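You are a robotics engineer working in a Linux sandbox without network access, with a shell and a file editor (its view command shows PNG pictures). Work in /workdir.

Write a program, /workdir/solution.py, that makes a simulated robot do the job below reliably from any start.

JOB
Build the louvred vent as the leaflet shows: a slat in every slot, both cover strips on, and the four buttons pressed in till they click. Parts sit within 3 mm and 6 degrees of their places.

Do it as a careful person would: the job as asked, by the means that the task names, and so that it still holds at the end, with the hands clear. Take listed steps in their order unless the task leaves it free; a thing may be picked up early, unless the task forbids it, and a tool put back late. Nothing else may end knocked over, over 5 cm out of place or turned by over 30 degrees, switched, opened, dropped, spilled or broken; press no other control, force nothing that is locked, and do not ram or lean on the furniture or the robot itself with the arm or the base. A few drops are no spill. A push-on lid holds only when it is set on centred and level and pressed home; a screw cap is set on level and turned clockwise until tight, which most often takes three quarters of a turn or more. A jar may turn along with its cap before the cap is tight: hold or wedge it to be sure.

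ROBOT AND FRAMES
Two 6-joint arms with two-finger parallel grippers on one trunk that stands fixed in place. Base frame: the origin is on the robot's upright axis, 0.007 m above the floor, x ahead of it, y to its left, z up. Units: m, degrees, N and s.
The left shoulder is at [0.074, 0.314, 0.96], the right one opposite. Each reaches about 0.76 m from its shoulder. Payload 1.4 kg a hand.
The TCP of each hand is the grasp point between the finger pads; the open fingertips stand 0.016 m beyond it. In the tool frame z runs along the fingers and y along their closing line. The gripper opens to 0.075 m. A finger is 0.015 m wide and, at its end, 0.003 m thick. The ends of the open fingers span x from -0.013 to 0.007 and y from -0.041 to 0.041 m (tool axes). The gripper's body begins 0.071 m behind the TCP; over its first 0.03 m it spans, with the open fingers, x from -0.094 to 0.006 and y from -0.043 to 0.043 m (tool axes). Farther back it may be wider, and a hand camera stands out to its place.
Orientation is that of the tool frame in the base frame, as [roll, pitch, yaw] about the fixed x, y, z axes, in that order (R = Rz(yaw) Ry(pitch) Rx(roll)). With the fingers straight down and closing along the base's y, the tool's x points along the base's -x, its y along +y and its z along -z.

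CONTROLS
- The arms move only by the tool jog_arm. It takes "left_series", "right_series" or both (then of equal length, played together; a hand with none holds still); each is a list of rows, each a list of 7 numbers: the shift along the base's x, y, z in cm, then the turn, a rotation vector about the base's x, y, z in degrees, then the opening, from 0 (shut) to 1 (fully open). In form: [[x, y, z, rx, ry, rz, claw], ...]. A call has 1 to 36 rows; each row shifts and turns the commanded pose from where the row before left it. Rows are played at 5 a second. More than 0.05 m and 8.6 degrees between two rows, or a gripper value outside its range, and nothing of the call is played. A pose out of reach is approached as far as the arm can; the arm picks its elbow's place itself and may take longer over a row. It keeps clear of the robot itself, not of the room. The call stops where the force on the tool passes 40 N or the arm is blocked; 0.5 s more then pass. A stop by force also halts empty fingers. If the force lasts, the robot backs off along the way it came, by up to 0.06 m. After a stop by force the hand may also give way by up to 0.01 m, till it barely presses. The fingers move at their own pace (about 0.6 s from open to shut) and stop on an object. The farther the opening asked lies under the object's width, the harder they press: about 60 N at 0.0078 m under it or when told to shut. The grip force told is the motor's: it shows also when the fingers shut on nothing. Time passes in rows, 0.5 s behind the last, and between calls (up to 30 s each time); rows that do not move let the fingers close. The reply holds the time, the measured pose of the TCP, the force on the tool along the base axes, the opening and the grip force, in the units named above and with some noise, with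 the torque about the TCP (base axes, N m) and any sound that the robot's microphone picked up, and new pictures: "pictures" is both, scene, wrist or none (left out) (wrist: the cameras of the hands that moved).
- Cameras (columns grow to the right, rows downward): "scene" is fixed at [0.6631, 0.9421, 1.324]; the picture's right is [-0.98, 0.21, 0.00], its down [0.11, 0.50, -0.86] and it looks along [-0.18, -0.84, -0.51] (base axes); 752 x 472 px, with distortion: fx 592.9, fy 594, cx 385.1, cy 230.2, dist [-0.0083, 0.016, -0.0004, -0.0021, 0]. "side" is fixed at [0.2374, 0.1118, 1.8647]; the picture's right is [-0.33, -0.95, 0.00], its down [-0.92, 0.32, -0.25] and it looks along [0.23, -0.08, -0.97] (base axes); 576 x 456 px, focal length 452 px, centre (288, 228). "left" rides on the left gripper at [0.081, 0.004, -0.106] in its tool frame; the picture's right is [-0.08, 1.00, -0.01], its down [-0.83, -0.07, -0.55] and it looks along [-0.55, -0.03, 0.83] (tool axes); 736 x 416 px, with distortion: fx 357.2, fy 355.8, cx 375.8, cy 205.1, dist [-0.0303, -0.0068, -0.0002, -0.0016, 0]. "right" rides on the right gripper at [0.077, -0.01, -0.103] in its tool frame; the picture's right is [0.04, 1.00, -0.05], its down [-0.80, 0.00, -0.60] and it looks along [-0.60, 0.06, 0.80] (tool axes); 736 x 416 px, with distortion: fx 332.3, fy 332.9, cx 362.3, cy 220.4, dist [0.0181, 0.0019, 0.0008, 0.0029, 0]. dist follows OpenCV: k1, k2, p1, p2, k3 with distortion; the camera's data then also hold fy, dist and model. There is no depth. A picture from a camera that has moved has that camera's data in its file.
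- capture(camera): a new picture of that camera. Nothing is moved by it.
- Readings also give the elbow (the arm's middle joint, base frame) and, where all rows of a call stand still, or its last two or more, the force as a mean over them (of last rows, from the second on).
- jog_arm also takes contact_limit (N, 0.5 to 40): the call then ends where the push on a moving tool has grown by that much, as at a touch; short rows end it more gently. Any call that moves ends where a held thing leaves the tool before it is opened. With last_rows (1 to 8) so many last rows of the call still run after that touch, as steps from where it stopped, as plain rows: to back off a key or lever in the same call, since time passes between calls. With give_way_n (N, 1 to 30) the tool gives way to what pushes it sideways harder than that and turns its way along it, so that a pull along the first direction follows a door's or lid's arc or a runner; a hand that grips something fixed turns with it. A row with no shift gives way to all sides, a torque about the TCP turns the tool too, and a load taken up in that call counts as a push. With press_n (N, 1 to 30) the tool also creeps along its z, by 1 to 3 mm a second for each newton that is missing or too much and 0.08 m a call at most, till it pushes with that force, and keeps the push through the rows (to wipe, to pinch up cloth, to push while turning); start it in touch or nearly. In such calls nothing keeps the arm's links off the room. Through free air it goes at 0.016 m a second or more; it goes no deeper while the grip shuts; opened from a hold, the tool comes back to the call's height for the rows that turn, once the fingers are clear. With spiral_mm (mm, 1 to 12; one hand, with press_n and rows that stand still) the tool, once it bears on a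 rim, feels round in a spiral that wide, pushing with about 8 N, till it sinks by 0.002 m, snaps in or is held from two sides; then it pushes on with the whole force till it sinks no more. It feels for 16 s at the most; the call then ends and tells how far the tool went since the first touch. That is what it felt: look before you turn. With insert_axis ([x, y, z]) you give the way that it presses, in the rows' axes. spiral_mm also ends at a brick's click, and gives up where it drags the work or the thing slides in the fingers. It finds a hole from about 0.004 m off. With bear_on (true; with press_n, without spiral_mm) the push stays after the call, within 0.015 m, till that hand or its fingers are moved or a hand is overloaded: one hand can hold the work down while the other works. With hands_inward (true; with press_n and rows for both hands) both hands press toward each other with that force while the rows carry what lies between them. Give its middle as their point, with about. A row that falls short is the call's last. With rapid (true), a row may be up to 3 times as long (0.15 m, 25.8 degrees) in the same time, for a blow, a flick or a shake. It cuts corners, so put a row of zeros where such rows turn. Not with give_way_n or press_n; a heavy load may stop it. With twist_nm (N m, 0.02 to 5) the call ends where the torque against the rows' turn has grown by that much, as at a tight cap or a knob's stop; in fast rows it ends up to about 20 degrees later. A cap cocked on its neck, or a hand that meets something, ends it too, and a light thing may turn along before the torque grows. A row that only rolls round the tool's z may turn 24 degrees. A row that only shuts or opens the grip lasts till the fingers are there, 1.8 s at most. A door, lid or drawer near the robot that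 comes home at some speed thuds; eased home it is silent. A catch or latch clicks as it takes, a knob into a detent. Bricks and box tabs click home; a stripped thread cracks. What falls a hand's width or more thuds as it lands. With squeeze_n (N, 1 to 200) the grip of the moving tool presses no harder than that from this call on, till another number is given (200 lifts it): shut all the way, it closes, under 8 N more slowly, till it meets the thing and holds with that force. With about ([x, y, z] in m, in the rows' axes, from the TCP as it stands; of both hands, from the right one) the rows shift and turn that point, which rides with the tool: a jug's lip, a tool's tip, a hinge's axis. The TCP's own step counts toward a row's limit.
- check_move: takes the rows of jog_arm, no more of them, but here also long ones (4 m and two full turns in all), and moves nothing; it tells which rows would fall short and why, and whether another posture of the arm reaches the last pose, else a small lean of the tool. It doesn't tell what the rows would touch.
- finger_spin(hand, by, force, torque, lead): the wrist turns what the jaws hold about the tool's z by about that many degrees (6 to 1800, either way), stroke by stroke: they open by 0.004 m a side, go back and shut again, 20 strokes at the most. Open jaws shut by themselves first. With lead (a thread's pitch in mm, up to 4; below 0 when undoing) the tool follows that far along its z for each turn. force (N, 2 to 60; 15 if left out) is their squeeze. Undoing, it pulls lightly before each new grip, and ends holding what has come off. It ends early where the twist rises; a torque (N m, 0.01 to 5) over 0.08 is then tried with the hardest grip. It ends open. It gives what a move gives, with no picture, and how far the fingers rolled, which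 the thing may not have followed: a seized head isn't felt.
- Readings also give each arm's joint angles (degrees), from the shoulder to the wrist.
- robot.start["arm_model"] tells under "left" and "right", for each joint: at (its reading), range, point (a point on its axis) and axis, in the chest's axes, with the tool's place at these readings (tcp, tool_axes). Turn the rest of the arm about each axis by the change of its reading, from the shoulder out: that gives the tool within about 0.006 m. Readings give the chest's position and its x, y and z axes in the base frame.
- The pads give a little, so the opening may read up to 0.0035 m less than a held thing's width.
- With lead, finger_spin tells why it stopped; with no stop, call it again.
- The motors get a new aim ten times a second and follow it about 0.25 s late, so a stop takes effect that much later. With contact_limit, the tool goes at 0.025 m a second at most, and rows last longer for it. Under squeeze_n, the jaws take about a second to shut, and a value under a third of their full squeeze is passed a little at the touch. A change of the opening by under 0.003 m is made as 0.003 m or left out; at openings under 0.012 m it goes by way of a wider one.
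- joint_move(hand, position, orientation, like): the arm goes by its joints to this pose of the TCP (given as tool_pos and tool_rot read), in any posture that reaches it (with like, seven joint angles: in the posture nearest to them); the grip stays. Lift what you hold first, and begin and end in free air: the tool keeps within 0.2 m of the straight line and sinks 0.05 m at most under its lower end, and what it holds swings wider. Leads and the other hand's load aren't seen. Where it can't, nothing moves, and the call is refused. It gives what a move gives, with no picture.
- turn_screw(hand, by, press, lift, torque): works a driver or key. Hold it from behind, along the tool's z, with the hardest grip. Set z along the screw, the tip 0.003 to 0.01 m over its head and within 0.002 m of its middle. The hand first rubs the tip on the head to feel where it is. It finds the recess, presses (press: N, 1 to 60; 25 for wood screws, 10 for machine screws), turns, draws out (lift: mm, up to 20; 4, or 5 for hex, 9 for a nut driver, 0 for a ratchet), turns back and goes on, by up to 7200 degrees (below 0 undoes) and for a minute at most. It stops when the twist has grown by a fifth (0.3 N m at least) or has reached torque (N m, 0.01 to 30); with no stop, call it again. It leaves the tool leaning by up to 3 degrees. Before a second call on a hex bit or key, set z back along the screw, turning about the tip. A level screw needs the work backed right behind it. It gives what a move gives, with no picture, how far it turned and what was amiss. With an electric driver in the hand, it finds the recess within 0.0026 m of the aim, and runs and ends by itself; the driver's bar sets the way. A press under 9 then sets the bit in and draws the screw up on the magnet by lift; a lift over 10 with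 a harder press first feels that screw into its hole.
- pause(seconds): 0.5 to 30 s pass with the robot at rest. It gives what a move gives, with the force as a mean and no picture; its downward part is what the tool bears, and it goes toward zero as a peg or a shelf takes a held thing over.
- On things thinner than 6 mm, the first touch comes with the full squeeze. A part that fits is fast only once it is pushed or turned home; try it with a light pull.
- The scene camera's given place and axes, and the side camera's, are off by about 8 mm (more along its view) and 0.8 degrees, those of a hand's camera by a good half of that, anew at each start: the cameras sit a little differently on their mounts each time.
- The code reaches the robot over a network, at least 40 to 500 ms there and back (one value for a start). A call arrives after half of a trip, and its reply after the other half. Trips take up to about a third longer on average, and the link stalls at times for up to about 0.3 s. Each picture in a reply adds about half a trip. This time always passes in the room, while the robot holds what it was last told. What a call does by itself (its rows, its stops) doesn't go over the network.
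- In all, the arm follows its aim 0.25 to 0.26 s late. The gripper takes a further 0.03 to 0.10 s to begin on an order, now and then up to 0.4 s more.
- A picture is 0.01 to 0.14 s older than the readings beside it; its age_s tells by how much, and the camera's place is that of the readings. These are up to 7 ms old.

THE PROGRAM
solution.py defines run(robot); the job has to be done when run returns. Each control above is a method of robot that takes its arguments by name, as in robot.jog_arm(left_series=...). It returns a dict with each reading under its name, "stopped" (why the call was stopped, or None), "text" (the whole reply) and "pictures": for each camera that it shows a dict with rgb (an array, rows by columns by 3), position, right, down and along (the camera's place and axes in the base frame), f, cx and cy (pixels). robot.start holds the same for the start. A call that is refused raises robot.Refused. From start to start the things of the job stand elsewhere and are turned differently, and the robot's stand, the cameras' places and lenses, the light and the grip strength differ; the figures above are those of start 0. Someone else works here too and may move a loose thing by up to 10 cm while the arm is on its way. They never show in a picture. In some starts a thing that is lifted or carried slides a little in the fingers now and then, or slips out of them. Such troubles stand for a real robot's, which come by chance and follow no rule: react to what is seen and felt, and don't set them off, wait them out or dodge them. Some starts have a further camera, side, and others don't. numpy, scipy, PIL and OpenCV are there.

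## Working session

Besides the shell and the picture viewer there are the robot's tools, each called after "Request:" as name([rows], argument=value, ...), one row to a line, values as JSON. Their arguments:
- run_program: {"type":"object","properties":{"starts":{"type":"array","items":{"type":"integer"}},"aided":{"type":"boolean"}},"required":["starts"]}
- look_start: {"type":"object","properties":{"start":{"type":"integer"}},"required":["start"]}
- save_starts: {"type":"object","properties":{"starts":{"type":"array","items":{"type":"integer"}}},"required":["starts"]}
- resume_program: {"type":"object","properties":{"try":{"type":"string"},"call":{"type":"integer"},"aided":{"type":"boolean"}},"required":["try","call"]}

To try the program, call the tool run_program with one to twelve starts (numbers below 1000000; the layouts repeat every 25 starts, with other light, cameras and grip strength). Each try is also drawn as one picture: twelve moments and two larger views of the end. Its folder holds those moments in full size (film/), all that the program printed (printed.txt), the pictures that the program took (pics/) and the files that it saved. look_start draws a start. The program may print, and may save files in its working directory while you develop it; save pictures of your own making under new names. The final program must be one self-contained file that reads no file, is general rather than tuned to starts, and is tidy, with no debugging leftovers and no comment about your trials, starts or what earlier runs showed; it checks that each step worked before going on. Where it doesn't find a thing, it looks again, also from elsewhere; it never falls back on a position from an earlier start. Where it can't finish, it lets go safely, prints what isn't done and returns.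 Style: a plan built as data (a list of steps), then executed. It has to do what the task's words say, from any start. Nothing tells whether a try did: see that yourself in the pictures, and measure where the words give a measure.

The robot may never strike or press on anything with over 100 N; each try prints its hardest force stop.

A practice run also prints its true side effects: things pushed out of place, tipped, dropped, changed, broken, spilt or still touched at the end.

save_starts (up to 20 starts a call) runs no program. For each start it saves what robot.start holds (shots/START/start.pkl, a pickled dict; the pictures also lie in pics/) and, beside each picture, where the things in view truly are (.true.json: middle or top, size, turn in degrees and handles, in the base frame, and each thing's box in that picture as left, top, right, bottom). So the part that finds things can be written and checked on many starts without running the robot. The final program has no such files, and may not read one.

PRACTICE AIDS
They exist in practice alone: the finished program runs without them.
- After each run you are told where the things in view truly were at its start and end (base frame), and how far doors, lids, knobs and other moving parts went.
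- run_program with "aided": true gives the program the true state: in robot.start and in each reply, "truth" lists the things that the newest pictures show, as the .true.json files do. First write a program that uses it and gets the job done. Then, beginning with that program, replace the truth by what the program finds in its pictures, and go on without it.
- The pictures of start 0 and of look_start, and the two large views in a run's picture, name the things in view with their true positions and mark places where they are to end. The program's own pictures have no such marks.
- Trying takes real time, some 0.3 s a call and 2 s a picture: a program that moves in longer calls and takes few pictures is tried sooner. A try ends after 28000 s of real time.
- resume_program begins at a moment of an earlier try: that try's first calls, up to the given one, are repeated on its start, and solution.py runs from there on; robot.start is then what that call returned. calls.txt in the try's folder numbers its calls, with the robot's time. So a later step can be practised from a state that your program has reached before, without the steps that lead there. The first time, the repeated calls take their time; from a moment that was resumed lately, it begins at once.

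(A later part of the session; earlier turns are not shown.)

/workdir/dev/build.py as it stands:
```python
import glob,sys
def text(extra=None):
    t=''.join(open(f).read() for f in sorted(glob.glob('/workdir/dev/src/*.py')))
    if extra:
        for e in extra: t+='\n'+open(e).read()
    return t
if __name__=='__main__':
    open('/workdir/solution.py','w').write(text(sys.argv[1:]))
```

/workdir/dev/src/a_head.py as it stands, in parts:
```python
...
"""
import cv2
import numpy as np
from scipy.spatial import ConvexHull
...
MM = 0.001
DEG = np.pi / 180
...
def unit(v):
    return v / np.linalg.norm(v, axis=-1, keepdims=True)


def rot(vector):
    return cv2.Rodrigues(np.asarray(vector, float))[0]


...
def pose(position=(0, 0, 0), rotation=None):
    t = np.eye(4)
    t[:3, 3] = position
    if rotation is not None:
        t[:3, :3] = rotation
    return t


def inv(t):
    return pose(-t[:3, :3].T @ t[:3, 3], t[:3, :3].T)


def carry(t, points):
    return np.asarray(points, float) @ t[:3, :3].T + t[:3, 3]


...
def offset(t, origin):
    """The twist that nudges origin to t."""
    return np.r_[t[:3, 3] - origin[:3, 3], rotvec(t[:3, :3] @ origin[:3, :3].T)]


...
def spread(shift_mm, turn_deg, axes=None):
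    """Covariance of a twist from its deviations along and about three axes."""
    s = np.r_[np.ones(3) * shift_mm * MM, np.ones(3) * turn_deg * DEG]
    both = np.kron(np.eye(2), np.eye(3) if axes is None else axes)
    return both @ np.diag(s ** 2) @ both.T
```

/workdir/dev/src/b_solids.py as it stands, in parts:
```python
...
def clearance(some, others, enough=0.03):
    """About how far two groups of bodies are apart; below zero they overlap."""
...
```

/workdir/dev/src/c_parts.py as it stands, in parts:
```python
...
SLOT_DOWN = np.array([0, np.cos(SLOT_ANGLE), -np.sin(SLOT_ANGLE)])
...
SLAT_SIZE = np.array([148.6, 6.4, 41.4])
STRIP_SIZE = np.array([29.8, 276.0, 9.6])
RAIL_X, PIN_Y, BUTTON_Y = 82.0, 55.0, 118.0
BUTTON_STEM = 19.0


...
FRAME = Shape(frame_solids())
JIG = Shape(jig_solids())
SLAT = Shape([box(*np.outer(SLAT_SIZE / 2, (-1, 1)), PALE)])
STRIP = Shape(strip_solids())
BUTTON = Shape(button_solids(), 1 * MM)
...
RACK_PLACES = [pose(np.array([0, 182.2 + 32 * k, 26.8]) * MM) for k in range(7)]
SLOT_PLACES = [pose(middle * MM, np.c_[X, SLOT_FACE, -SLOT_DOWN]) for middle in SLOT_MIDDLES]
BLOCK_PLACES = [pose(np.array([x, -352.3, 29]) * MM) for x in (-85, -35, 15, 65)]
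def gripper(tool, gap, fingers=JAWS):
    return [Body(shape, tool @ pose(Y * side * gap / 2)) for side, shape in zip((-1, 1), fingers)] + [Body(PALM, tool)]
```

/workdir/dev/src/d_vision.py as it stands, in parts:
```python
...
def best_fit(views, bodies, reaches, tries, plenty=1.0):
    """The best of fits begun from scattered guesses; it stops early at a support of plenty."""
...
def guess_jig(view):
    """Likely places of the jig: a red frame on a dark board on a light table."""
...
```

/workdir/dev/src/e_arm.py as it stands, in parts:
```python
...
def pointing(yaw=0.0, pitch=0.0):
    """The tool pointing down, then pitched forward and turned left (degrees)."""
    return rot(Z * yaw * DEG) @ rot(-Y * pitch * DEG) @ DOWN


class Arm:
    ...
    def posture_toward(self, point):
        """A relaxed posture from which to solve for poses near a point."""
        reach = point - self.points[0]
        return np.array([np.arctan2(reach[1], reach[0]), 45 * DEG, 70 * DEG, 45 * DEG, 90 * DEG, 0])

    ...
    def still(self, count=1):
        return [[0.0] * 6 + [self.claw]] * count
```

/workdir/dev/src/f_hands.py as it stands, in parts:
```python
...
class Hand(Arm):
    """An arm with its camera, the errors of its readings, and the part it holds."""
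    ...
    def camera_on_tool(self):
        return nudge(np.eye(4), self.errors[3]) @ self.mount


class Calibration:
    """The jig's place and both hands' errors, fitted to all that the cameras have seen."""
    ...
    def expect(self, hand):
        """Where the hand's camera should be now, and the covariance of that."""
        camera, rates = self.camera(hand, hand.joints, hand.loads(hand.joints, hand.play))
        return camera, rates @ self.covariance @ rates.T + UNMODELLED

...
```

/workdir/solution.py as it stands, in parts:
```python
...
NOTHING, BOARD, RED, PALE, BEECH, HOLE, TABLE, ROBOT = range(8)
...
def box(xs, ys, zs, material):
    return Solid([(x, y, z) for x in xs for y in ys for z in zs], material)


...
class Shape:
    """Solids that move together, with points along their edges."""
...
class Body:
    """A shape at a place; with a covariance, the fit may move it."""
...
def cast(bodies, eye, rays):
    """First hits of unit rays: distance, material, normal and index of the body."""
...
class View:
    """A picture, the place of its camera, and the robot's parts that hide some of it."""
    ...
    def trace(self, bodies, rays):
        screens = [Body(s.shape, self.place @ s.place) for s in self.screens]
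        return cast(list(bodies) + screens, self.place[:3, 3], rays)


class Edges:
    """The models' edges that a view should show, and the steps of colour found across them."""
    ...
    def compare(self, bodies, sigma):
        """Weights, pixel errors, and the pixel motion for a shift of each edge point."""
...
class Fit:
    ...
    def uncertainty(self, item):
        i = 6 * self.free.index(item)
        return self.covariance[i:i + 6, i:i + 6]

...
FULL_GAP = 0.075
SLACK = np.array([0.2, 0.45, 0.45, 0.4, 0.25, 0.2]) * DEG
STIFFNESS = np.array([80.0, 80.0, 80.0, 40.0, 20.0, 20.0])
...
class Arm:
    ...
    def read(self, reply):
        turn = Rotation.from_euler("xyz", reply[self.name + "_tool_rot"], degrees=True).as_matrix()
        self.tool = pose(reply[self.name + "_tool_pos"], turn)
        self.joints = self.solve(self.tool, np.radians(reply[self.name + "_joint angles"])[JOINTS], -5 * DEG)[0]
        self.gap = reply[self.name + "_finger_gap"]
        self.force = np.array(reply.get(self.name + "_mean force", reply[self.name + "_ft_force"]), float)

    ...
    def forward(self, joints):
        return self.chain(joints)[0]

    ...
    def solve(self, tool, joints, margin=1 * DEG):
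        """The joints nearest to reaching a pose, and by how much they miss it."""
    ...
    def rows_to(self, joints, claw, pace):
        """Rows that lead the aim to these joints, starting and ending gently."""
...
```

```bash
cd /workdir && cat > dev/src/g_cell.py <<'E'


# ---------------------------------------------------------------- the work cell

class Setback(Exception):
    """A step did not work out; it may be tried again."""


class Part(Body):
    """A loose part. Its width is what the fingers span; its seat is where it was fitted."""

    def __init__(self, name, shape, width, place=None):
        super().__init__(shape, place)
        self.name, self.width = name, width
        self.known = place is not None
        self.seat = None


class Cell:
    """The robot, the jig and the parts. All poses are true ones, in the jig's axes."""

    def __init__(self, robot):
        self.robot = robot
        self.hands = self.left, self.right = [Hand(name, robot.start) for name in ("left", "right")]
        self.calibration = Calibration(self.hands)
        self.fixtures = [Body(FRAME), Body(JIG)]
        self.slats = [Part("slat", SLAT, SLAT_SIZE[1] * MM, place) for place in RACK_PLACES]
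        self.strips = [Part("strip", STRIP, STRIP_SIZE[0] * MM) for _ in range(2)]
        self.buttons = [Part("button", BUTTON, BUTTON_HEAD * MM, place) for place in BLOCK_PLACES]
        self.parts = self.slats + self.strips + self.buttons

    def other(self, hand):
        return self.right if hand is self.left else self.left

    def tool(self, hand):
        return self.calibration.tool(hand)

    def joints_for(self, hand, tool, near=None):
        joints = self.calibration.joints_for(hand, tool, near, margin=0.5 * DEG)
        if joints is None:
            raise Setback(f"a pose is out of the {hand.name} hand's reach")
        return joints

    def reaches(self, hand, *tools):
        return all(self.calibration.joints_for(hand, tool) is not None for tool in tools)

    def bodies(self, without=()):
        return self.fixtures + [part for part in self.parts if part.known and part not in without]

    def obstacles(self, hand, without=()):
        other = self.other(hand)
        return self.bodies((hand.part, *without)) + gripper(self.tool(other), other.gap) + [Body(BACKDROP)]

    def moving(self, hand, tool, gap=None):
        load = [Body(hand.part.shape, tool @ hand.grip)] if hand.part else []
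        return gripper(tool, hand.gap if gap is None else gap) + load

    # ------------------------------------------------------------ moving

    def take_in(self, reply):
        for hand in self.hands:
            hand.read(reply)
            if hand.part:
                hand.part.place = self.tool(hand) @ hand.grip
        return reply

    def send(self, hand, rows):
        """Plays rows; raises if the call was cut short or a held part has gone."""
        told = ""
        for first in range(0, len(rows), 36):
            reply = self.take_in(self.robot.jog_arm(pictures="none", **{hand.name + "_series": rows[first:first + 36]}))
            told += reply["text"]
            if reply["stopped"] or "out of reach" in reply["text"]:
                hand.aim, hand.adrift = hand.joints, True
                self.check_grips()
                raise Setback(f"the {hand.name} hand was stopped: {reply['stopped']}")
        self.check_grips()
        return told

    def check_grips(self):
        for hand in self.hands:
            if hand.part and hand.gap < 0.25 * hand.part.width:
                part, hand.part = hand.part, None
                part.known = self.other(hand).part is part
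                raise Setback(f"a {part.name} slipped out of the {hand.name} hand")

    def anchor(self, hand):
        """Gives the arm an absolute command, so that its aim is known exactly."""
        tool = hand.forward(hand.joints)
        aim, angles = hand.joints, np.degrees(np.insert(hand.joints, 2, 0))
        self.take_in(self.robot.joint_move(
            hand=hand.name, position=tool[:3, 3].tolist(), like=angles.tolist(),
            orientation=Rotation.from_matrix(tool[:3, :3]).as_euler("xyz", degrees=True).tolist()))
        hand.aim, hand.adrift = aim, False

    def push_offset(self, hand, joints, force, point):
        """How far past its place each joint must be aimed for the tool to push with this force."""
        tool, jacobian = hand.jacobian(joints)
        force = self.calibration.jig[:3, :3] @ force
        return jacobian.T @ np.r_[force, np.cross(tool[:3, :3] @ point, force)] / STIFFNESS

    def lead(self, hand, *stages, pace=0.15, rest=1):
        """Leads the tool through stages: a pose, or a pose, a force to push with and where on the tool."""
        rows, joints = [], hand.joints
        for stage in stages:
            tool, *push = stage if isinstance(stage, tuple) else (stage,)
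            before, joints = joints, self.joints_for(hand, tool, joints)
            aim = joints + SLACK * np.tanh((joints - before) / (0.12 * DEG))
            if push:
                aim = aim + self.push_offset(hand, joints, *push)
            rows += hand.rows_to(np.clip(aim, hand.limits[:, 0] - [0, 0, 7 * DEG, 0, 0, 0], hand.limits[:, 1]), pace)
        return self.send(hand, rows + hand.still(rest))

    def miss(self, hand, tool, points=((0, 0, 0),), scale=(1, 1, 1)):
        """The worst distance of these points of the tool from where they should be."""
        return np.linalg.norm((carry(self.tool(hand), points) - carry(tool, points)) * scale, axis=1).max()

    def settle(self, hand, tool, tolerance, points=((0, 0, 0),), scale=(1, 1, 1), tries=6):
        """Corrects the pose until the joints' friction happens to leave it close enough."""
        for attempt in range(tries):
            if self.miss(hand, tool, points, scale) < tolerance * (1 + 0.5 * attempt / tries):
                return True
            self.lead(hand, tool)
        return self.miss(hand, tool, points, scale) < 1.5 * tolerance

    def relax(self, hand):
        """Takes all push off the tool."""
        self.send(hand, hand.rows_to(hand.joints, 0.5) + hand.still())

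    def room_along(self, hand, route):
        """The least clearance on the way through these postures, away from the way's two ends."""
        obstacles, worst = self.obstacles(hand), 1.0
        ends = [self.calibration.tool(hand, route[i])[:3, 3] for i in (0, -1)]
        for a, b in zip(route, route[1:]):
            for share in np.linspace(0, 1, 3 + int(np.abs(b - a).max() / (3 * DEG)))[1:]:
                tool = self.calibration.tool(hand, a + (b - a) * share)
                away = min(np.linalg.norm(tool[:3, 3] - end) for end in ends)
                worst = min(worst, clearance(self.moving(hand, tool), obstacles) - min(0.4 * away - 0.004, 0.02))
        return worst

    def travel(self, hand, tool, gap=None):
        """Goes to a pose through free air, rising on the way if need be."""
        if gap is not None:
            hand.claw = gap / FULL_GAP
        goal, here = self.joints_for(hand, tool), self.tool(hand)
        back = unit(carry(inv(self.calibration.jig), hand.points[0]) * [1, 1, 0] - tool[:3, 3] * [1, 1, 0])
        routes = []
        for first, last in ((0, 0), (0, 1), (1, 0), (1, 1), (0, 2), (2, 0), (2, 2), (3, 3)):
            vias = [self.calibration.joints_for(hand, pose(Z * 0.04 * n + back * 0.012 * n * (n - 1)) @ end)
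                    for n, end in ((first, here), (last, tool)) if n]
            if all(via is not None for via in vias):
                route = [hand.joints, *vias, goal]
                routes.append((self.room_along(hand, route), route))
                if routes[-1][0] > 0:
                    break
        room, route = max(routes, key=lambda entry: entry[0])
        if room < -0.02:
            raise Setback(f"the {hand.name} hand has no free way")
        route[-1] = goal + SLACK * np.tanh((goal - route[-2]) / (0.12 * DEG))
        self.send(hand, [row for joints in route[1:] for row in hand.rows_to(joints, 0.8)] + hand.still())
        if hand.adrift and clearance(self.moving(hand, self.tool(hand)), self.obstacles(hand)) > 0.02:
            self.anchor(hand)

    def shift(self, hand, *vectors, pace=0.3):
        """Moves the tool along straight legs."""
        here = self.tool(hand)
        self.lead(hand, *(pose(total) @ here for total in np.cumsum(vectors, axis=0)), pace=pace, rest=0)

    def set_gap(self, hand, gap):
        hand.claw = gap / FULL_GAP
        self.send(hand, hand.still(2))

    def grip(self, hand, part):
        """Shuts the fingers on a part and checks that it is between them."""
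        self.set_gap(hand, 0.0)
        if not part.width - 0.0045 < hand.gap < part.width + 0.002:
            self.set_gap(hand, part.width + 0.012)
            return False
        hand.part, hand.grip = part, inv(self.tool(hand)) @ part.place
        return True

    def release(self, hand, spare):
        part, hand.part = hand.part, None
        self.set_gap(hand, part.width + spare)

    # ------------------------------------------------------------ seeing

    def view(self, hand):
        picture = self.take_in(self.robot.capture(camera=hand.name))["pictures"][hand.name]
        place, covariance = self.calibration.expect(hand)
        screens = [Body(body.shape, inv(place) @ body.place)
                   for each in self.hands for body in gripper(self.tool(each), each.gap)]
        view = View(picture, place, covariance, screens if self.calibration.sightings else [])
        view.hand = hand
        return view

    def measure(self, views, doubts=None, tries=1):
        """Fits the views, and each part of doubts within its covariance; returns the fit."""
        doubts = doubts or {}
        for part, covariance in doubts.items():
            part.covariance = covariance
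        if max(np.trace(view.covariance[:3, :3]) for view in views) > (3 * MM) ** 2:
            fit = best_fit(views, self.bodies(), (28, 10, 6, 3), 6, plenty=0.6)
        else:
            fit = best_fit(views, self.bodies(), (12, 6, 3) if doubts else (6, 3), tries, plenty=0.55)
        for view in views:
            counts, shares = np.array([fit.support(body, view) for body in self.fixtures]).T
            if counts.sum() > 250 and counts @ shares > 0.42 * counts.sum():
                self.calibration.add(view.hand, view.place, fit.uncertainty(view))
        for part in doubts:
            part.covariance = None
        for hand in self.hands:
            if hand.part in doubts:
                hand.grip = inv(self.tool(hand)) @ hand.part.place
        return fit

    def look(self, hands, doubts=None, tries=1):
        return self.measure([self.view(hand) for hand in hands], doubts, tries)

    def vantage(self, hand, points, yaw, pitch=25, distance=0.2, keep_off=()):
        """A free pose, near the wished one, from which the hand's camera sees these points."""
        middle, camera = np.mean(points, axis=0), hand.camera_on_tool()
        obstacles, best = self.obstacles(hand) + list(keep_off), (-1e9, None)
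        changes = sorted(itertools.product((0, -20, 20, -40, 40, -65, 65), (0, -12, 12, -24, 24), (0, 0.04, 0.09, 0.15)),
                         key=lambda change: np.linalg.norm(np.divide(change, (50, 30, 0.08))))
        for change in changes:
            cost = np.linalg.norm(np.divide(change, (50, 30, 0.08)))
            if -cost < best[0]:
                break
            turn = pointing(yaw + change[0], pitch + change[1])
            tool = pose(middle - turn @ (camera[:3, 3] + SIGHT * (distance + change[2])), turn)
            if not self.reaches(hand, tool) or clearance(self.moving(hand, tool, FULL_GAP), obstacles) < 0.025:
                continue
            eye = tool @ camera
            rays = np.asarray(points) - eye[:3, 3]
            local = rays @ eye[:3, :3]
            depth = cast(obstacles + gripper(tool, FULL_GAP), eye[:3, 3], unit(rays))[0]
            seen = (depth > np.linalg.norm(rays, axis=1) - 4 * MM) & np.all(np.abs(local[:, :2]) < local[:, 2:] * FIELD, axis=1)
            best = max(best, (-cost - 6 * np.mean(~seen), tool), key=lambda entry: entry[0])
        if best[1] is None:
            raise Setback(f"the {hand.name} hand has no place to look from")
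        return best[1]
E
cat > dev/src/h_survey.py <<'E'


# ---------------------------------------------------------------- finding the jig

def outward(hand):
    return 1 if hand.name == "left" else -1


def go_by_readings(cell, hand, tool):
    joints, _ = hand.solve(tool, hand.posture_toward(tool[:3, 3]), 3 * DEG)
    hand.claw = 0.0 if hand.part else 1.0
    cell.send(hand, hand.rows_to(joints, 0.8) + hand.still())
    if hand.adrift:
        cell.anchor(hand)


def park(cell, hand):
    """Draws a hand back, high and to its own side."""
    tool = pose((0.3, 0.4 * outward(hand), 0.98), pointing(0, 8))
    if any(sighting[0] is hand for sighting in cell.calibration.sightings):
        cell.travel(hand, inv(cell.calibration.jig) @ tool)
    else:
        go_by_readings(cell, hand, tool)


def sight_jig(cell, hand):
    """Finds the jig in an overview, knowing nothing of its place."""
    side = outward(hand)
    for x, y, yaw in ((0.37, 0.17, -10), (0.36, 0.08, 0), (0.35, 0.24, -25), (0.4, 0.0, -15)):
        go_by_readings(cell, hand, pose((x, y * side, 0.97), pointing(yaw * side, 5)))
        view = cell.view(hand)
        view.screens = gripper(inv(hand.camera_on_tool()), hand.gap)
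        view.place = told = cell.calibration.jig @ view.place
        view.covariance, found = spread(15, 3), []
        for guess in guess_jig(view):
            view.place = inv(guess) @ told
            fit = best_fit([view], cell.bodies(), (32, 24, 8, 4), 2)
            found.append((fit.support()[1] * min(1, fit.support()[0] / 600), view.place, fit.uncertainty(view)))
        support, place, covariance = max(found, key=lambda entry: entry[0])
        if support > 0.47:
            cell.calibration.add(hand, place, covariance)
            return
    raise Setback(f"the {hand.name} camera doesn't show the jig")


def survey(cell):
    """Finds the jig with each hand, then looks at it from several sides to learn the arms' errors."""
    for hand in (cell.right, cell.left):
        side = outward(hand)
        park(cell, cell.other(hand))
        sight_jig(cell, hand)
        for y, yaw, pitch, distance in ((0.12, -15, 10, 0.3), (0.03, -60, 20, 0.27), (0.02, -90, 30, 0.22),
                                        (0.24, 15, 15, 0.24), (0.15, 0, 30, 0.22)):
            cell.travel(hand, cell.vantage(hand, [(0, y * side, 0.05)], yaw * side, pitch, distance))
            cell.look([hand])
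E
cat > dev/src/i_slats.py <<'E'


# ---------------------------------------------------------------- slats
# A slat's own axes: x along it, y through its faces, z toward the edge by which it is held.

FLIP = pose(rotation=rot(X * np.pi))
SLAT_CORNERS = np.array([(x, 0, z) for x in (-1, 1) for z in (-1, 1)]) * SLAT_SIZE / 2 * MM


def edge_grasp(lean, along, depth=16):
    """The tool's pose on a slat held by its long edge, leaning along it."""
    turn = pointing(0, lean)
    return pose((np.array([along, 0, SLAT_SIZE[2] / 2 - depth]) - turn @ FINGERTIP) * MM, turn)


def between_pads(grip):
    """A held slat's pose on the tool, once the pads have centred and squared it."""
    normal = grip[:3, 1] * np.sign(grip[1, 1])
    touch = FINGERTIP * MM
    touch = touch - normal * ((touch - grip[:3, 3]) @ normal)
    turn = rot(np.cross(normal, Y))
    return pose(touch * [1, 0, 1]) @ pose(rotation=turn) @ pose(-touch) @ grip


def slat_doubt(slat, slide=3.0, turn=2.5):
    return spread(np.array([slide, 1.2, slide]), np.array([1.2, turn, 0.8]), slat.place[:3, :3])


def first_that_fits(cell, hand, grasps, places):
    """The first grasp with which the hand reaches all these places of a part."""
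    for grasp in grasps:
        if cell.reaches(hand, *(place @ grasp for place in places)):
            return grasp
    raise Setback(f"the {hand.name} hand cannot reach the part's place")


def fetch_slat(cell):
    """The left hand lifts the next slat out of the rack."""
    hand = cell.left
    slat = next(slat for slat in cell.slats if slat.known and slat.seat is None)
    above = pose(Z * 0.045)
    grasp = first_that_fits(cell, hand, [edge_grasp(lean, -20) for lean in (22, 28, 34, 40)],
                            [slat.place, above @ slat.place])
    cell.travel(hand, above @ slat.place @ grasp, gap=0.024)
    fit = cell.look([hand], {slat: spread(np.array([3, 0.7, 0.5]), 0.7)})
    if fit.support(slat)[1] < 0.25:
        slat.known = False
        raise Setback("a slat is not where it was")
    tool = slat.place @ grasp
    cell.lead(hand, pose(Z * 0.025) @ tool, tool, pace=0.3)
    cell.settle(hand, tool, 1.8 * MM, tries=3)
    if not cell.grip(hand, slat):
        cell.shift(hand, Z * 0.045)
        raise Setback("the fingers missed the slat")
    hand.grip = between_pads(hand.grip)
    cell.shift(hand, Z * 0.02, Z * 0.03)


def hand_over(cell, slot):
    """The right hand takes the slat from the left, in the air, by its other long edge."""
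    giver, taker, slat = cell.left, cell.right, cell.left.part
    grasp = first_that_fits(cell, taker, [edge_grasp(lean, -8) for lean in (22, 27, 32, 37, 42)],
                            [slot @ pose(Z * up) for up in (0.015, 0.075)])
    middle = carry(inv(cell.calibration.jig), (0.5, 0.0, 0.0)) * [1, 1, 0] + Z * 0.15
    meeting = pose(middle, rot(-X * np.pi / 2))
    back = pose(Z * 0.04)
    cell.travel(taker, meeting @ FLIP @ back @ back @ grasp, gap=0.06)
    cell.travel(giver, meeting @ inv(giver.grip))
    cell.lead(taker, slat.place @ FLIP @ back @ grasp, pace=0.4)
    fit = cell.look([taker], {slat: slat_doubt(slat)}, tries=5)
    if fit.support(slat)[1] < 0.25:
        raise Setback("the slat in the left hand was not made out")
    tool = slat.place @ FLIP @ grasp
    taker.claw = 0.03 / FULL_GAP
    cell.lead(taker, tool, pace=0.3)
    cell.settle(taker, tool, 1.5 * MM, tries=3)
    if not cell.grip(taker, slat):
        cell.lead(taker, slat.place @ FLIP @ back @ grasp, pace=0.4)
        raise Setback("the right hand missed the slat")
    taker.grip = between_pads(taker.grip @ FLIP)
    cell.release(giver, 0.03)
    cell.shift(giver, Y * 0.05, pace=0.6)


def slat_stage(cell, slot, far_up, along, off_wall, tilt, push=None):
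    """The right tool's pose with the slat's far lower corner so far (mm) from its home, and a push there."""
    corner = SLAT_CORNERS[2]
    place = slot @ pose(corner + np.array([along, off_wall, far_up]) * MM, rot(Y * tilt * DEG)) @ pose(-corner)
    tool = place @ inv(cell.right.grip)
    return tool if push is None else (tool, slot[:3, :3] @ push, carry(cell.right.grip, corner))


def insert_slat(cell, slot, stop):
    """Dips the far corner into its slot, slides it against the slot's end, then swings the near end in."""
    hand, slat = cell.right, cell.right.part
    cell.travel(hand, slat_stage(cell, slot, 62, -2.3, 14, 3))
    marks = carry(slat.place, SLAT_CORNERS)
    cell.travel(cell.left, cell.vantage(cell.left, marks, -80, 28, 0.21), gap=FULL_GAP)
    fit = cell.look(cell.hands, {slat: slat_doubt(slat)}, tries=5)
    if fit.support(slat)[1] < 0.3:
        raise Setback("the slat in the right hand was not made out")
    ends = carry(hand.grip, SLAT_CORNERS[[0, 2]])
    hover = slat_stage(cell, slot, 50.5, -2.3, 5.2, 3)
    cell.lead(hand, hover)
    cell.settle(hand, hover, 1.1 * MM, ends, (1, 0.7, 0.5))
    cell.lead(hand, slat_stage(cell, slot, 43, -2.3, -0.6, 3), slat_stage(cell, slot, 41, 1.5, -0.8, 3, (1.2, 0, 0)),
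              slat_stage(cell, slot, 35, 1.0, -0.8, 1.5, (1.2, 0, 0)), slat_stage(cell, slot, stop, 0.5, -0.3, 0.3), pace=0.08)
    for attempt in range(4):
        heights = carry(inv(slot) @ slat.place, SLAT_CORNERS[[0, 2]])[:, 2] / MM + SLAT_SIZE[2] / 2
        if heights.max() < stop + 4:
            cell.relax(hand)
            cell.release(hand, 0.008)
            cell.shift(hand, -SLOT_DOWN * 0.025, Z * 0.03)
            return
        sway = (-1) ** attempt
        cell.lead(hand, slat_stage(cell, slot, heights[1] - 2, 0, 0, 0, (1.5 * sway, 0.5 * sway, -1.5)),
                  slat_stage(cell, slot, stop, 0, 0, 0), pace=0.08)
    cell.shift(hand, -SLOT_DOWN * 0.012, Z * 0.015)
    raise Setback("the slat did not enter its slot")


def fit_slat(cell, index):
    slot = SLOT_PLACES[index]
    if not cell.right.part:
        if not cell.left.part:
            fetch_slat(cell)
        hand_over(cell, slot)
    slat = cell.right.part
    insert_slat(cell, slot, 30 if index == 0 else 18)
    slat.seat = slot
    slat.place = slot.copy()
    fit = cell.look([cell.left], {slat: spread(np.array([0.5, 0.5, 12]), np.array([1, 1, 0.3]), slot[:3, :3])}, tries=6)
E
cat > dev/src/z_plan.py <<'E'


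# ---------------------------------------------------------------- the plan

PLAN = [("find the jig", survey, ())] + [(f"slat {k + 1}", fit_slat, (k,)) for k in range(7)]


def carry_out(cell, plan):
    for name, action, arguments in plan:
        for _ in range(3):
            try:
                action(cell, *arguments)
                break
            except (Setback, cell.robot.Refused) as trouble:
                print(f"{name}: {trouble}")
        else:
            print("not done:", name)
            return


def run(robot):
    carry_out(Cell(robot), PLAN)
E
python3 - <<'E'
p='/workdir/dev/src/a_head.py';t=open(p).read()
t=t.replace('import cv2\n','import itertools\n\nimport cv2\n');open(p,'w').write(t)
p='/workdir/dev/src/c_parts.py';t=open(p).read()
t=t.replace("BUTTON_STEM = 19.0\n","BUTTON_HEAD = 16.0\nFINGERTIP = np.array([7.0, 0.0, 16.0])     # the fingers' front corner, in the tool's axes\nSIGHT = np.array([-np.sin(18 * DEG), 0, np.cos(18 * DEG)])     # a hand camera's clearest line, in the tool's axes\nFIELD = np.array([0.85, 0.47])\n")
t=t.replace("SLAT = Shape","BACKDROP = Shape([box((215, 400), (-250, 250), (-40, 20), TABLE), box((260, 400), (-250, 250), (20, 300), TABLE)])\nSLAT = Shape",1)
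open(p,'w').write(t)
E
cat > dev/hook.py <<'E'

# ======== DEV HOOK ========
import pickle,os,sys,time,traceback,copy
np.set_printoptions(suppress=True,linewidth=200,precision=2)
def show(t): return np.r_[t[:3]*1000,t[3:]/DEG].round(2)
DEV=dict(n=0,calls=0,t=0,truth=None,log=open('dev.txt','w'))
def dlog(*a): print('[%d %.0fs]'%(DEV['calls'],DEV['t']),*a,file=DEV['log'],flush=True)
def draw(view,bodies,scale=1.0,gamma=.75):
    im=cv2.resize((255*np.clip(view.image/230,0,1)**gamma).astype('u1'),None,fx=scale,fy=scale,interpolation=cv2.INTER_CUBIC)
    e=Edges(view,bodies,3)
    if e.count:
        w=e.compare(bodies,1.0)[0]
        for p,x,o in zip(e.pixels,w,e.owner):
            cv2.circle(im,tuple(np.rint(((p+.5)*scale-.5)*8).astype(int)),6,((0,255,0) if o<2 else (0,255,255)) if x>.4 else (255,0,255),-1,cv2.LINE_AA,3)
    return im
class Spy:
    def __init__(s,r): s.r=r;s.start=r.start;s.Refused=r.Refused
    def __getattr__(s,k):
        f=getattr(s.r,k)
        def g(**a):
            try: r=f(**a)
            except s.Refused as e: dlog('REFUSED',k,e);raise
            DEV['calls']+=1;DEV['t']=r.get('time_s',DEV['t'])
            if r.get('truth'): DEV['truth']=r['truth']
            extra=[l for l in r['text'].split('\n') if not l.startswith(('left_','right_','chest','time','left joints','right joints','truth'))]
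            if extra and k!='capture': dlog(k,extra)
            return r
        return g
def state_of(cell):
    return dict(hands=[{k:(cell.parts.index(v) if k=='part' and v else v) for k,v in h.__dict__.items()} for h in cell.hands],
      cal={k:v for k,v in cell.calibration.__dict__.items() if k not in('hands','sightings')},
      sight=[(cell.hands.index(s[0]),)+s[1:] for s in cell.calibration.sightings],
      parts=[{k:v for k,v in p.__dict__.items() if k!='shape'} for p in cell.parts],
      rest={k:v for k,v in cell.__dict__.items() if k not in('robot','hands','left','right','calibration','fixtures','slats','strips','buttons','parts')},calls=DEV['calls'])
def restore(cell,s):
    for h,d in zip(cell.hands,s['hands']):
        h.__dict__.update(d);h.part=None if d['part'] is None else cell.parts[d['part']]
    cell.calibration.__dict__.update(s['cal']);cell.calibration.sightings=[(cell.hands[x[0]],)+x[1:] for x in s['sight']]
    for p,d in zip(cell.parts,s['parts']): p.__dict__.update(d)
    cell.__dict__.update(s['rest'])
_measure=Cell.measure
def measure(self,views,doubts=None,*a,**k):
    os.makedirs('o',exist_ok=True)
    before=[v.place for v in views];pb={p:p.place for p in doubts or {}};n0=len(self.calibration.sightings)
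    DEV['n']+=1;n=DEV['n']
    if SAVE: pickle.dump(dict(state=state_of(self),views=[dict(hand=v.hand.name,picture=v.picture) for v in views],doubts={self.parts.index(p):c for p,c in (doubts or {}).items()}),open('o/%03d.pkl'%n,'wb'))
    fit=_measure(self,views,doubts,*a,**k)
    for v,b in zip(views,before):
        c,s=fit.support(None,v);dlog(' look',n,v.hand.name,c,round(s,2),show(offset(v.place,b)))
        cv2.imwrite('o/%03d%s.jpg'%(n,v.hand.name[0]),draw(v,fit.bodies)[...,::-1],[1,88])
    for p,b in pb.items():
        if p in fit.free: dlog('   ',p.name,[(fit.support(p,v)[0],round(float(fit.support(p,v)[1]),2)) for v in views],'moved',show(offset(inv(b)@p.place,np.eye(4))),'sd',show(np.sqrt(np.diag(fit.uncertainty(p))))[:3])
    return fit
Cell.measure=measure
_vinit=View.__init__
def vinit(self,picture,*a,**k): _vinit(self,picture,*a,**k);self.picture=picture
View.__init__=vinit
_lead=Cell.lead
def lead(self,hand,*stages,**k):
    r=_lead(self,hand,*stages,**k);g=stages[-1][0] if isinstance(stages[-1],tuple) else stages[-1]
    dlog(' lead',hand.name[0],sys._getframe(1).f_code.co_name,'err',show(offset(self.tool(hand),g)).round(1),'F',hand.force.round(1),'gap',round(hand.gap*1000,1));return r
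Cell.lead=lead
_grip=Cell.grip
def grip_(self,hand,part,*a,**k):
    r=_grip(self,hand,part,*a,**k);dlog(' grip',hand.name,r,round(hand.gap*1000,1));return r
Cell.grip=grip_
SAVE=True
def run(robot):
    cfg=eval(open('/workdir/dev/cfg.txt').read());robot=Spy(robot);plan=list(PLAN);t0=time.process_time()
    if 'arm_model' not in robot.start or cfg.get('resume'):
        now=robot.start;robot.start=pickle.load(open(cfg['resume']+'/start.pkl','rb'))
        cell=Cell(robot);s=pickle.load(open(cfg['resume']+'/cp%d.pkl'%cfg['step'],'rb'));restore(cell,s);DEV['calls']=s['calls']
        cell.take_in(now);first=cfg['step']
    else: cell=Cell(robot);first=0
    pickle.dump(robot.start,open('start.pkl','wb'))
    def wrap(i,name,action):
        def f(cell,*a):
            if not os.path.exists('cp%d.pkl'%i): pickle.dump(state_of(cell),open('cp%d.pkl'%i,'wb'))
            dlog('STEP',i,name)
            try: return action(cell,*a)
            except Exception as e: dlog('TROUBLE',repr(e));raise
        return f
    plan=[(n,wrap(i,n,f),a) for i,(n,f,a) in enumerate(plan)][first:cfg.get('until',99)]
    try: carry_out(cell,plan)
    finally:
        pickle.dump(state_of(cell),open('cp%d.pkl'%(first+len(plan)),'wb'));dlog('END cpu',time.process_time()-t0)
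E
echo "dict(until=3)" > dev/cfg.txt; python3 dev/build.py dev/hook.py && python3 -c "
import ast;ast.parse(open('solution.py').read())"
```

```text
(no output)
```

Request:
run_program(starts=[5], aided=true)

```text
start 5: the program crashed; ended at 8 s after 5 calls; force stops 0; side effects: none; picture: runs/009_start5/film.png
truly, at the start (base frame, m): louvre slat middle [0.565, 0.356, 0.78], turned 90.0 degrees; louvre slat middle [0.565, 0.324, 0.78], turned 90.0 degrees; louvre slat middle [0.565, 0.292, 0.78], turned 90.0 degrees; louvre slat middle [0.565, 0.26, 0.78], turned 90.0 degrees; louvre slat middle [0.565, 0.228, 0.78], turned 90.0 degrees; louvre slat middle [0.565, 0.196, 0.78], turned 90.0 degrees; louvre slat middle [0.565, 0.164, 0.78], turned 90.0 degrees; cover strip middle [0.542, -0.225, 0.766], turned -167.0 degrees; cover strip middle [0.566, -0.294, 0.766], turned -173.0 degrees; beech button middle [0.48, -0.37, 0.772], turned -174.0 degrees; beech button middle [0.53, -0.37, 0.772], turned -72.0 degrees; beech button middle [0.58, -0.37, 0.772], turned 54.0 degrees; beech button middle [0.63, -0.37, 0.772], turned 19.0 degrees
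truly, at the end (base frame, m): louvre slat middle [0.565, 0.356, 0.78], turned 90.0 degrees; louvre slat middle [0.565, 0.324, 0.78], turned 90.0 degrees; louvre slat middle [0.565, 0.292, 0.78], turned 90.0 degrees; louvre slat middle [0.565, 0.26, 0.78], turned 90.0 degrees; louvre slat middle [0.565, 0.228, 0.78], turned 90.0 degrees; louvre slat middle [0.565, 0.196, 0.78], turned 90.0 degrees; louvre slat middle [0.565, 0.164, 0.78], turned 90.0 degrees; cover strip middle [0.542, -0.225, 0.766], turned -167.0 degrees; cover strip middle [0.566, -0.294, 0.766], turned -173.0 degrees; beech button middle [0.48, -0.37, 0.772], turned -174.0 degrees; beech button middle [0.53, -0.37, 0.772], turned -72.0 degrees; beech button middle [0.58, -0.37, 0.772], turned 54.0 degrees; beech button middle [0.63, -0.37, 0.772], turned 19.0 degrees; louvre frame middle [0.565, -0.018, 0.778], turned -90.0 degrees; louvre jig board middle [0.555, -0.018, 0.754], turned -90.0 degrees
Traceback (most recent call last):
  File "solution.py", line 1330, in run
    try: carry_out(cell,plan)
         ~~~~~~~~~^^^^^^^^^^^
  File "solution.py", line 1235, in carry_out
    action(cell, *arguments)
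    ~~~~~~^^^^^^^^^^^^^^^^^^
  File "solution.py", line 1326, in f
    try: return action(cell,*a)
                ~~~~~~^^^^^^^^^
  File "solution.py", line 1087, in survey
    sight_jig(cell, hand)
    ~~~~~~~~~^^^^^^^^^^^^
  File "solution.py", line 1067, in sight_jig
    view = cell.view(hand)
  File "solution.py", line 983, in view
    picture = self.take_in(self.robot.capture(camera=hand.name))["pictures"][hand.name]
              ~~~~~~~~~~~~^^^^^^^^^^^^^^^^^^^^^^^^^^^^^^^^^^^^^^
  File "solution.py", line 856, in take_in
    hand.read(reply)
    ~~~~~~~~~^^^^^^^
  File "solution.py", line 613, in read
    turn = Rotation.from_euler("xyz", reply[self.name + "_tool_rot"], degrees=True).as_matrix()
                                      ~~~~~^^^^^^^^^^^^^^^^^^^^^^^^^
KeyError: 'left_tool_rot'
```

```bash
cd /workdir && ls -la . dev dev/src runs | head -100 && wc -l dev/src/*
```

```text
.:
total 96
drwxr-xr-x  7 agent agent  4096 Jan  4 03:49 .
drwxr-xr-x 22 root  root   4096 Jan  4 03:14 ..
drwxr-xr-x  3 agent agent  4096 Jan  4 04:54 dev
drwxr-xr-x  2 agent agent  4096 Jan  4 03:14 pics
drwxr-xr-x 14 agent agent  4096 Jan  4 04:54 runs
drwxr-xr-x 27 agent agent  4096 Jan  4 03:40 shots
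-rw-r--r--  1 agent agent 64160 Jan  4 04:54 solution.py
drwxr-xr-x  3 agent agent  4096 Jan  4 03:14 start0

dev:
total 60
drwxr-xr-x 3 agent agent 4096 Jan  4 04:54 .
drwxr-xr-x 7 agent agent 4096 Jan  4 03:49 ..
-rw-r--r-- 1 agent agent 1054 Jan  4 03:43 base0.py
-rw-r--r-- 1 agent agent  282 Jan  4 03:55 build.py
-rw-r--r-- 1 agent agent   14 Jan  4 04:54 cfg.txt
-rw-r--r-- 1 agent agent 6289 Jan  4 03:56 geo.py
-rw-r--r-- 1 agent agent 4706 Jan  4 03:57 geo1.pkl
-rw-r--r-- 1 agent agent 5047 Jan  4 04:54 hook.py
-rw-r--r-- 1 agent agent 2715 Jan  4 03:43 kin.py
-rw-r--r-- 1 agent agent 1761 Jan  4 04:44 lib.py
-rw-r--r-- 1 agent agent  587 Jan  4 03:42 mont.py
drwxr-xr-x 2 agent agent 4096 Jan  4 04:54 src

dev/src:
total 88
drwxr-xr-x 2 agent agent  4096 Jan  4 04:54 .
drwxr-xr-x 3 agent agent  4096 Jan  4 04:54 ..
-rw-r--r-- 1 agent agent  2155 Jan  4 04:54 a_head.py
-rw-r--r-- 1 agent agent  6120 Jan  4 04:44 b_solids.py
-rw-r--r-- 1 agent agent  5180 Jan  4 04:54 c_parts.py
-rw-r--r-- 1 agent agent 13723 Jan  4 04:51 d_vision.py
-rw-r--r-- 1 agent agent  5373 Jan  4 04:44 e_arm.py
-rw-r--r-- 1 agent agent  5427 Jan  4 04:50 f_hands.py
-rw-r--r-- 1 agent agent 12057 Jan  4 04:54 g_cell.py
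-rw-r--r-- 1 agent agent  2359 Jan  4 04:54 h_survey.py
-rw-r--r-- 1 agent agent  6142 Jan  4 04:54 i_slats.py
-rw-r--r-- 1 agent agent   576 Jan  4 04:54 z_plan.py

runs:
total 56
drwxr-xr-x 14 agent agent 4096 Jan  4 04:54 .
drwxr-xr-x  7 agent agent 4096 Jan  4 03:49 ..
drwxr-xr-x  3 agent agent 4096 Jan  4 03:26 002_start1
drwxr-xr-x  4 agent agent 4096 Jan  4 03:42 004_start5
drwxr-xr-x  5 agent agent 4096 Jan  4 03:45 005_start5
drwxr-xr-x  4 agent agent 4096 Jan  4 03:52 006_start5
drwxr-xr-x  4 agent agent 4096 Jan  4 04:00 007_start0
drwxr-xr-x  4 agent agent 4096 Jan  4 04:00 007_start10
drwxr-xr-x  4 agent agent 4096 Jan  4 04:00 007_start19
drwxr-xr-x  4 agent agent 4096 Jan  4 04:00 007_start2
drwxr-xr-x  4 agent agent 4096 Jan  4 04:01 007_start5
drwxr-xr-x  4 agent agent 4096 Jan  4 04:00 007_start7
drwxr-xr-x  4 agent agent 4096 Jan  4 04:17 008_start5
drwxr-xr-x  4 agent agent 4096 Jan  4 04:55 009_start5
   77 dev/src/a_head.py
  136 dev/src/b_solids.py
  104 dev/src/c_parts.py
  259 dev/src/d_vision.py
  106 dev/src/e_arm.py
  112 dev/src/f_hands.py
  242 dev/src/g_cell.py
   55 dev/src/h_survey.py
  132 dev/src/i_slats.py
   22 dev/src/z_plan.py
 1245 total
```

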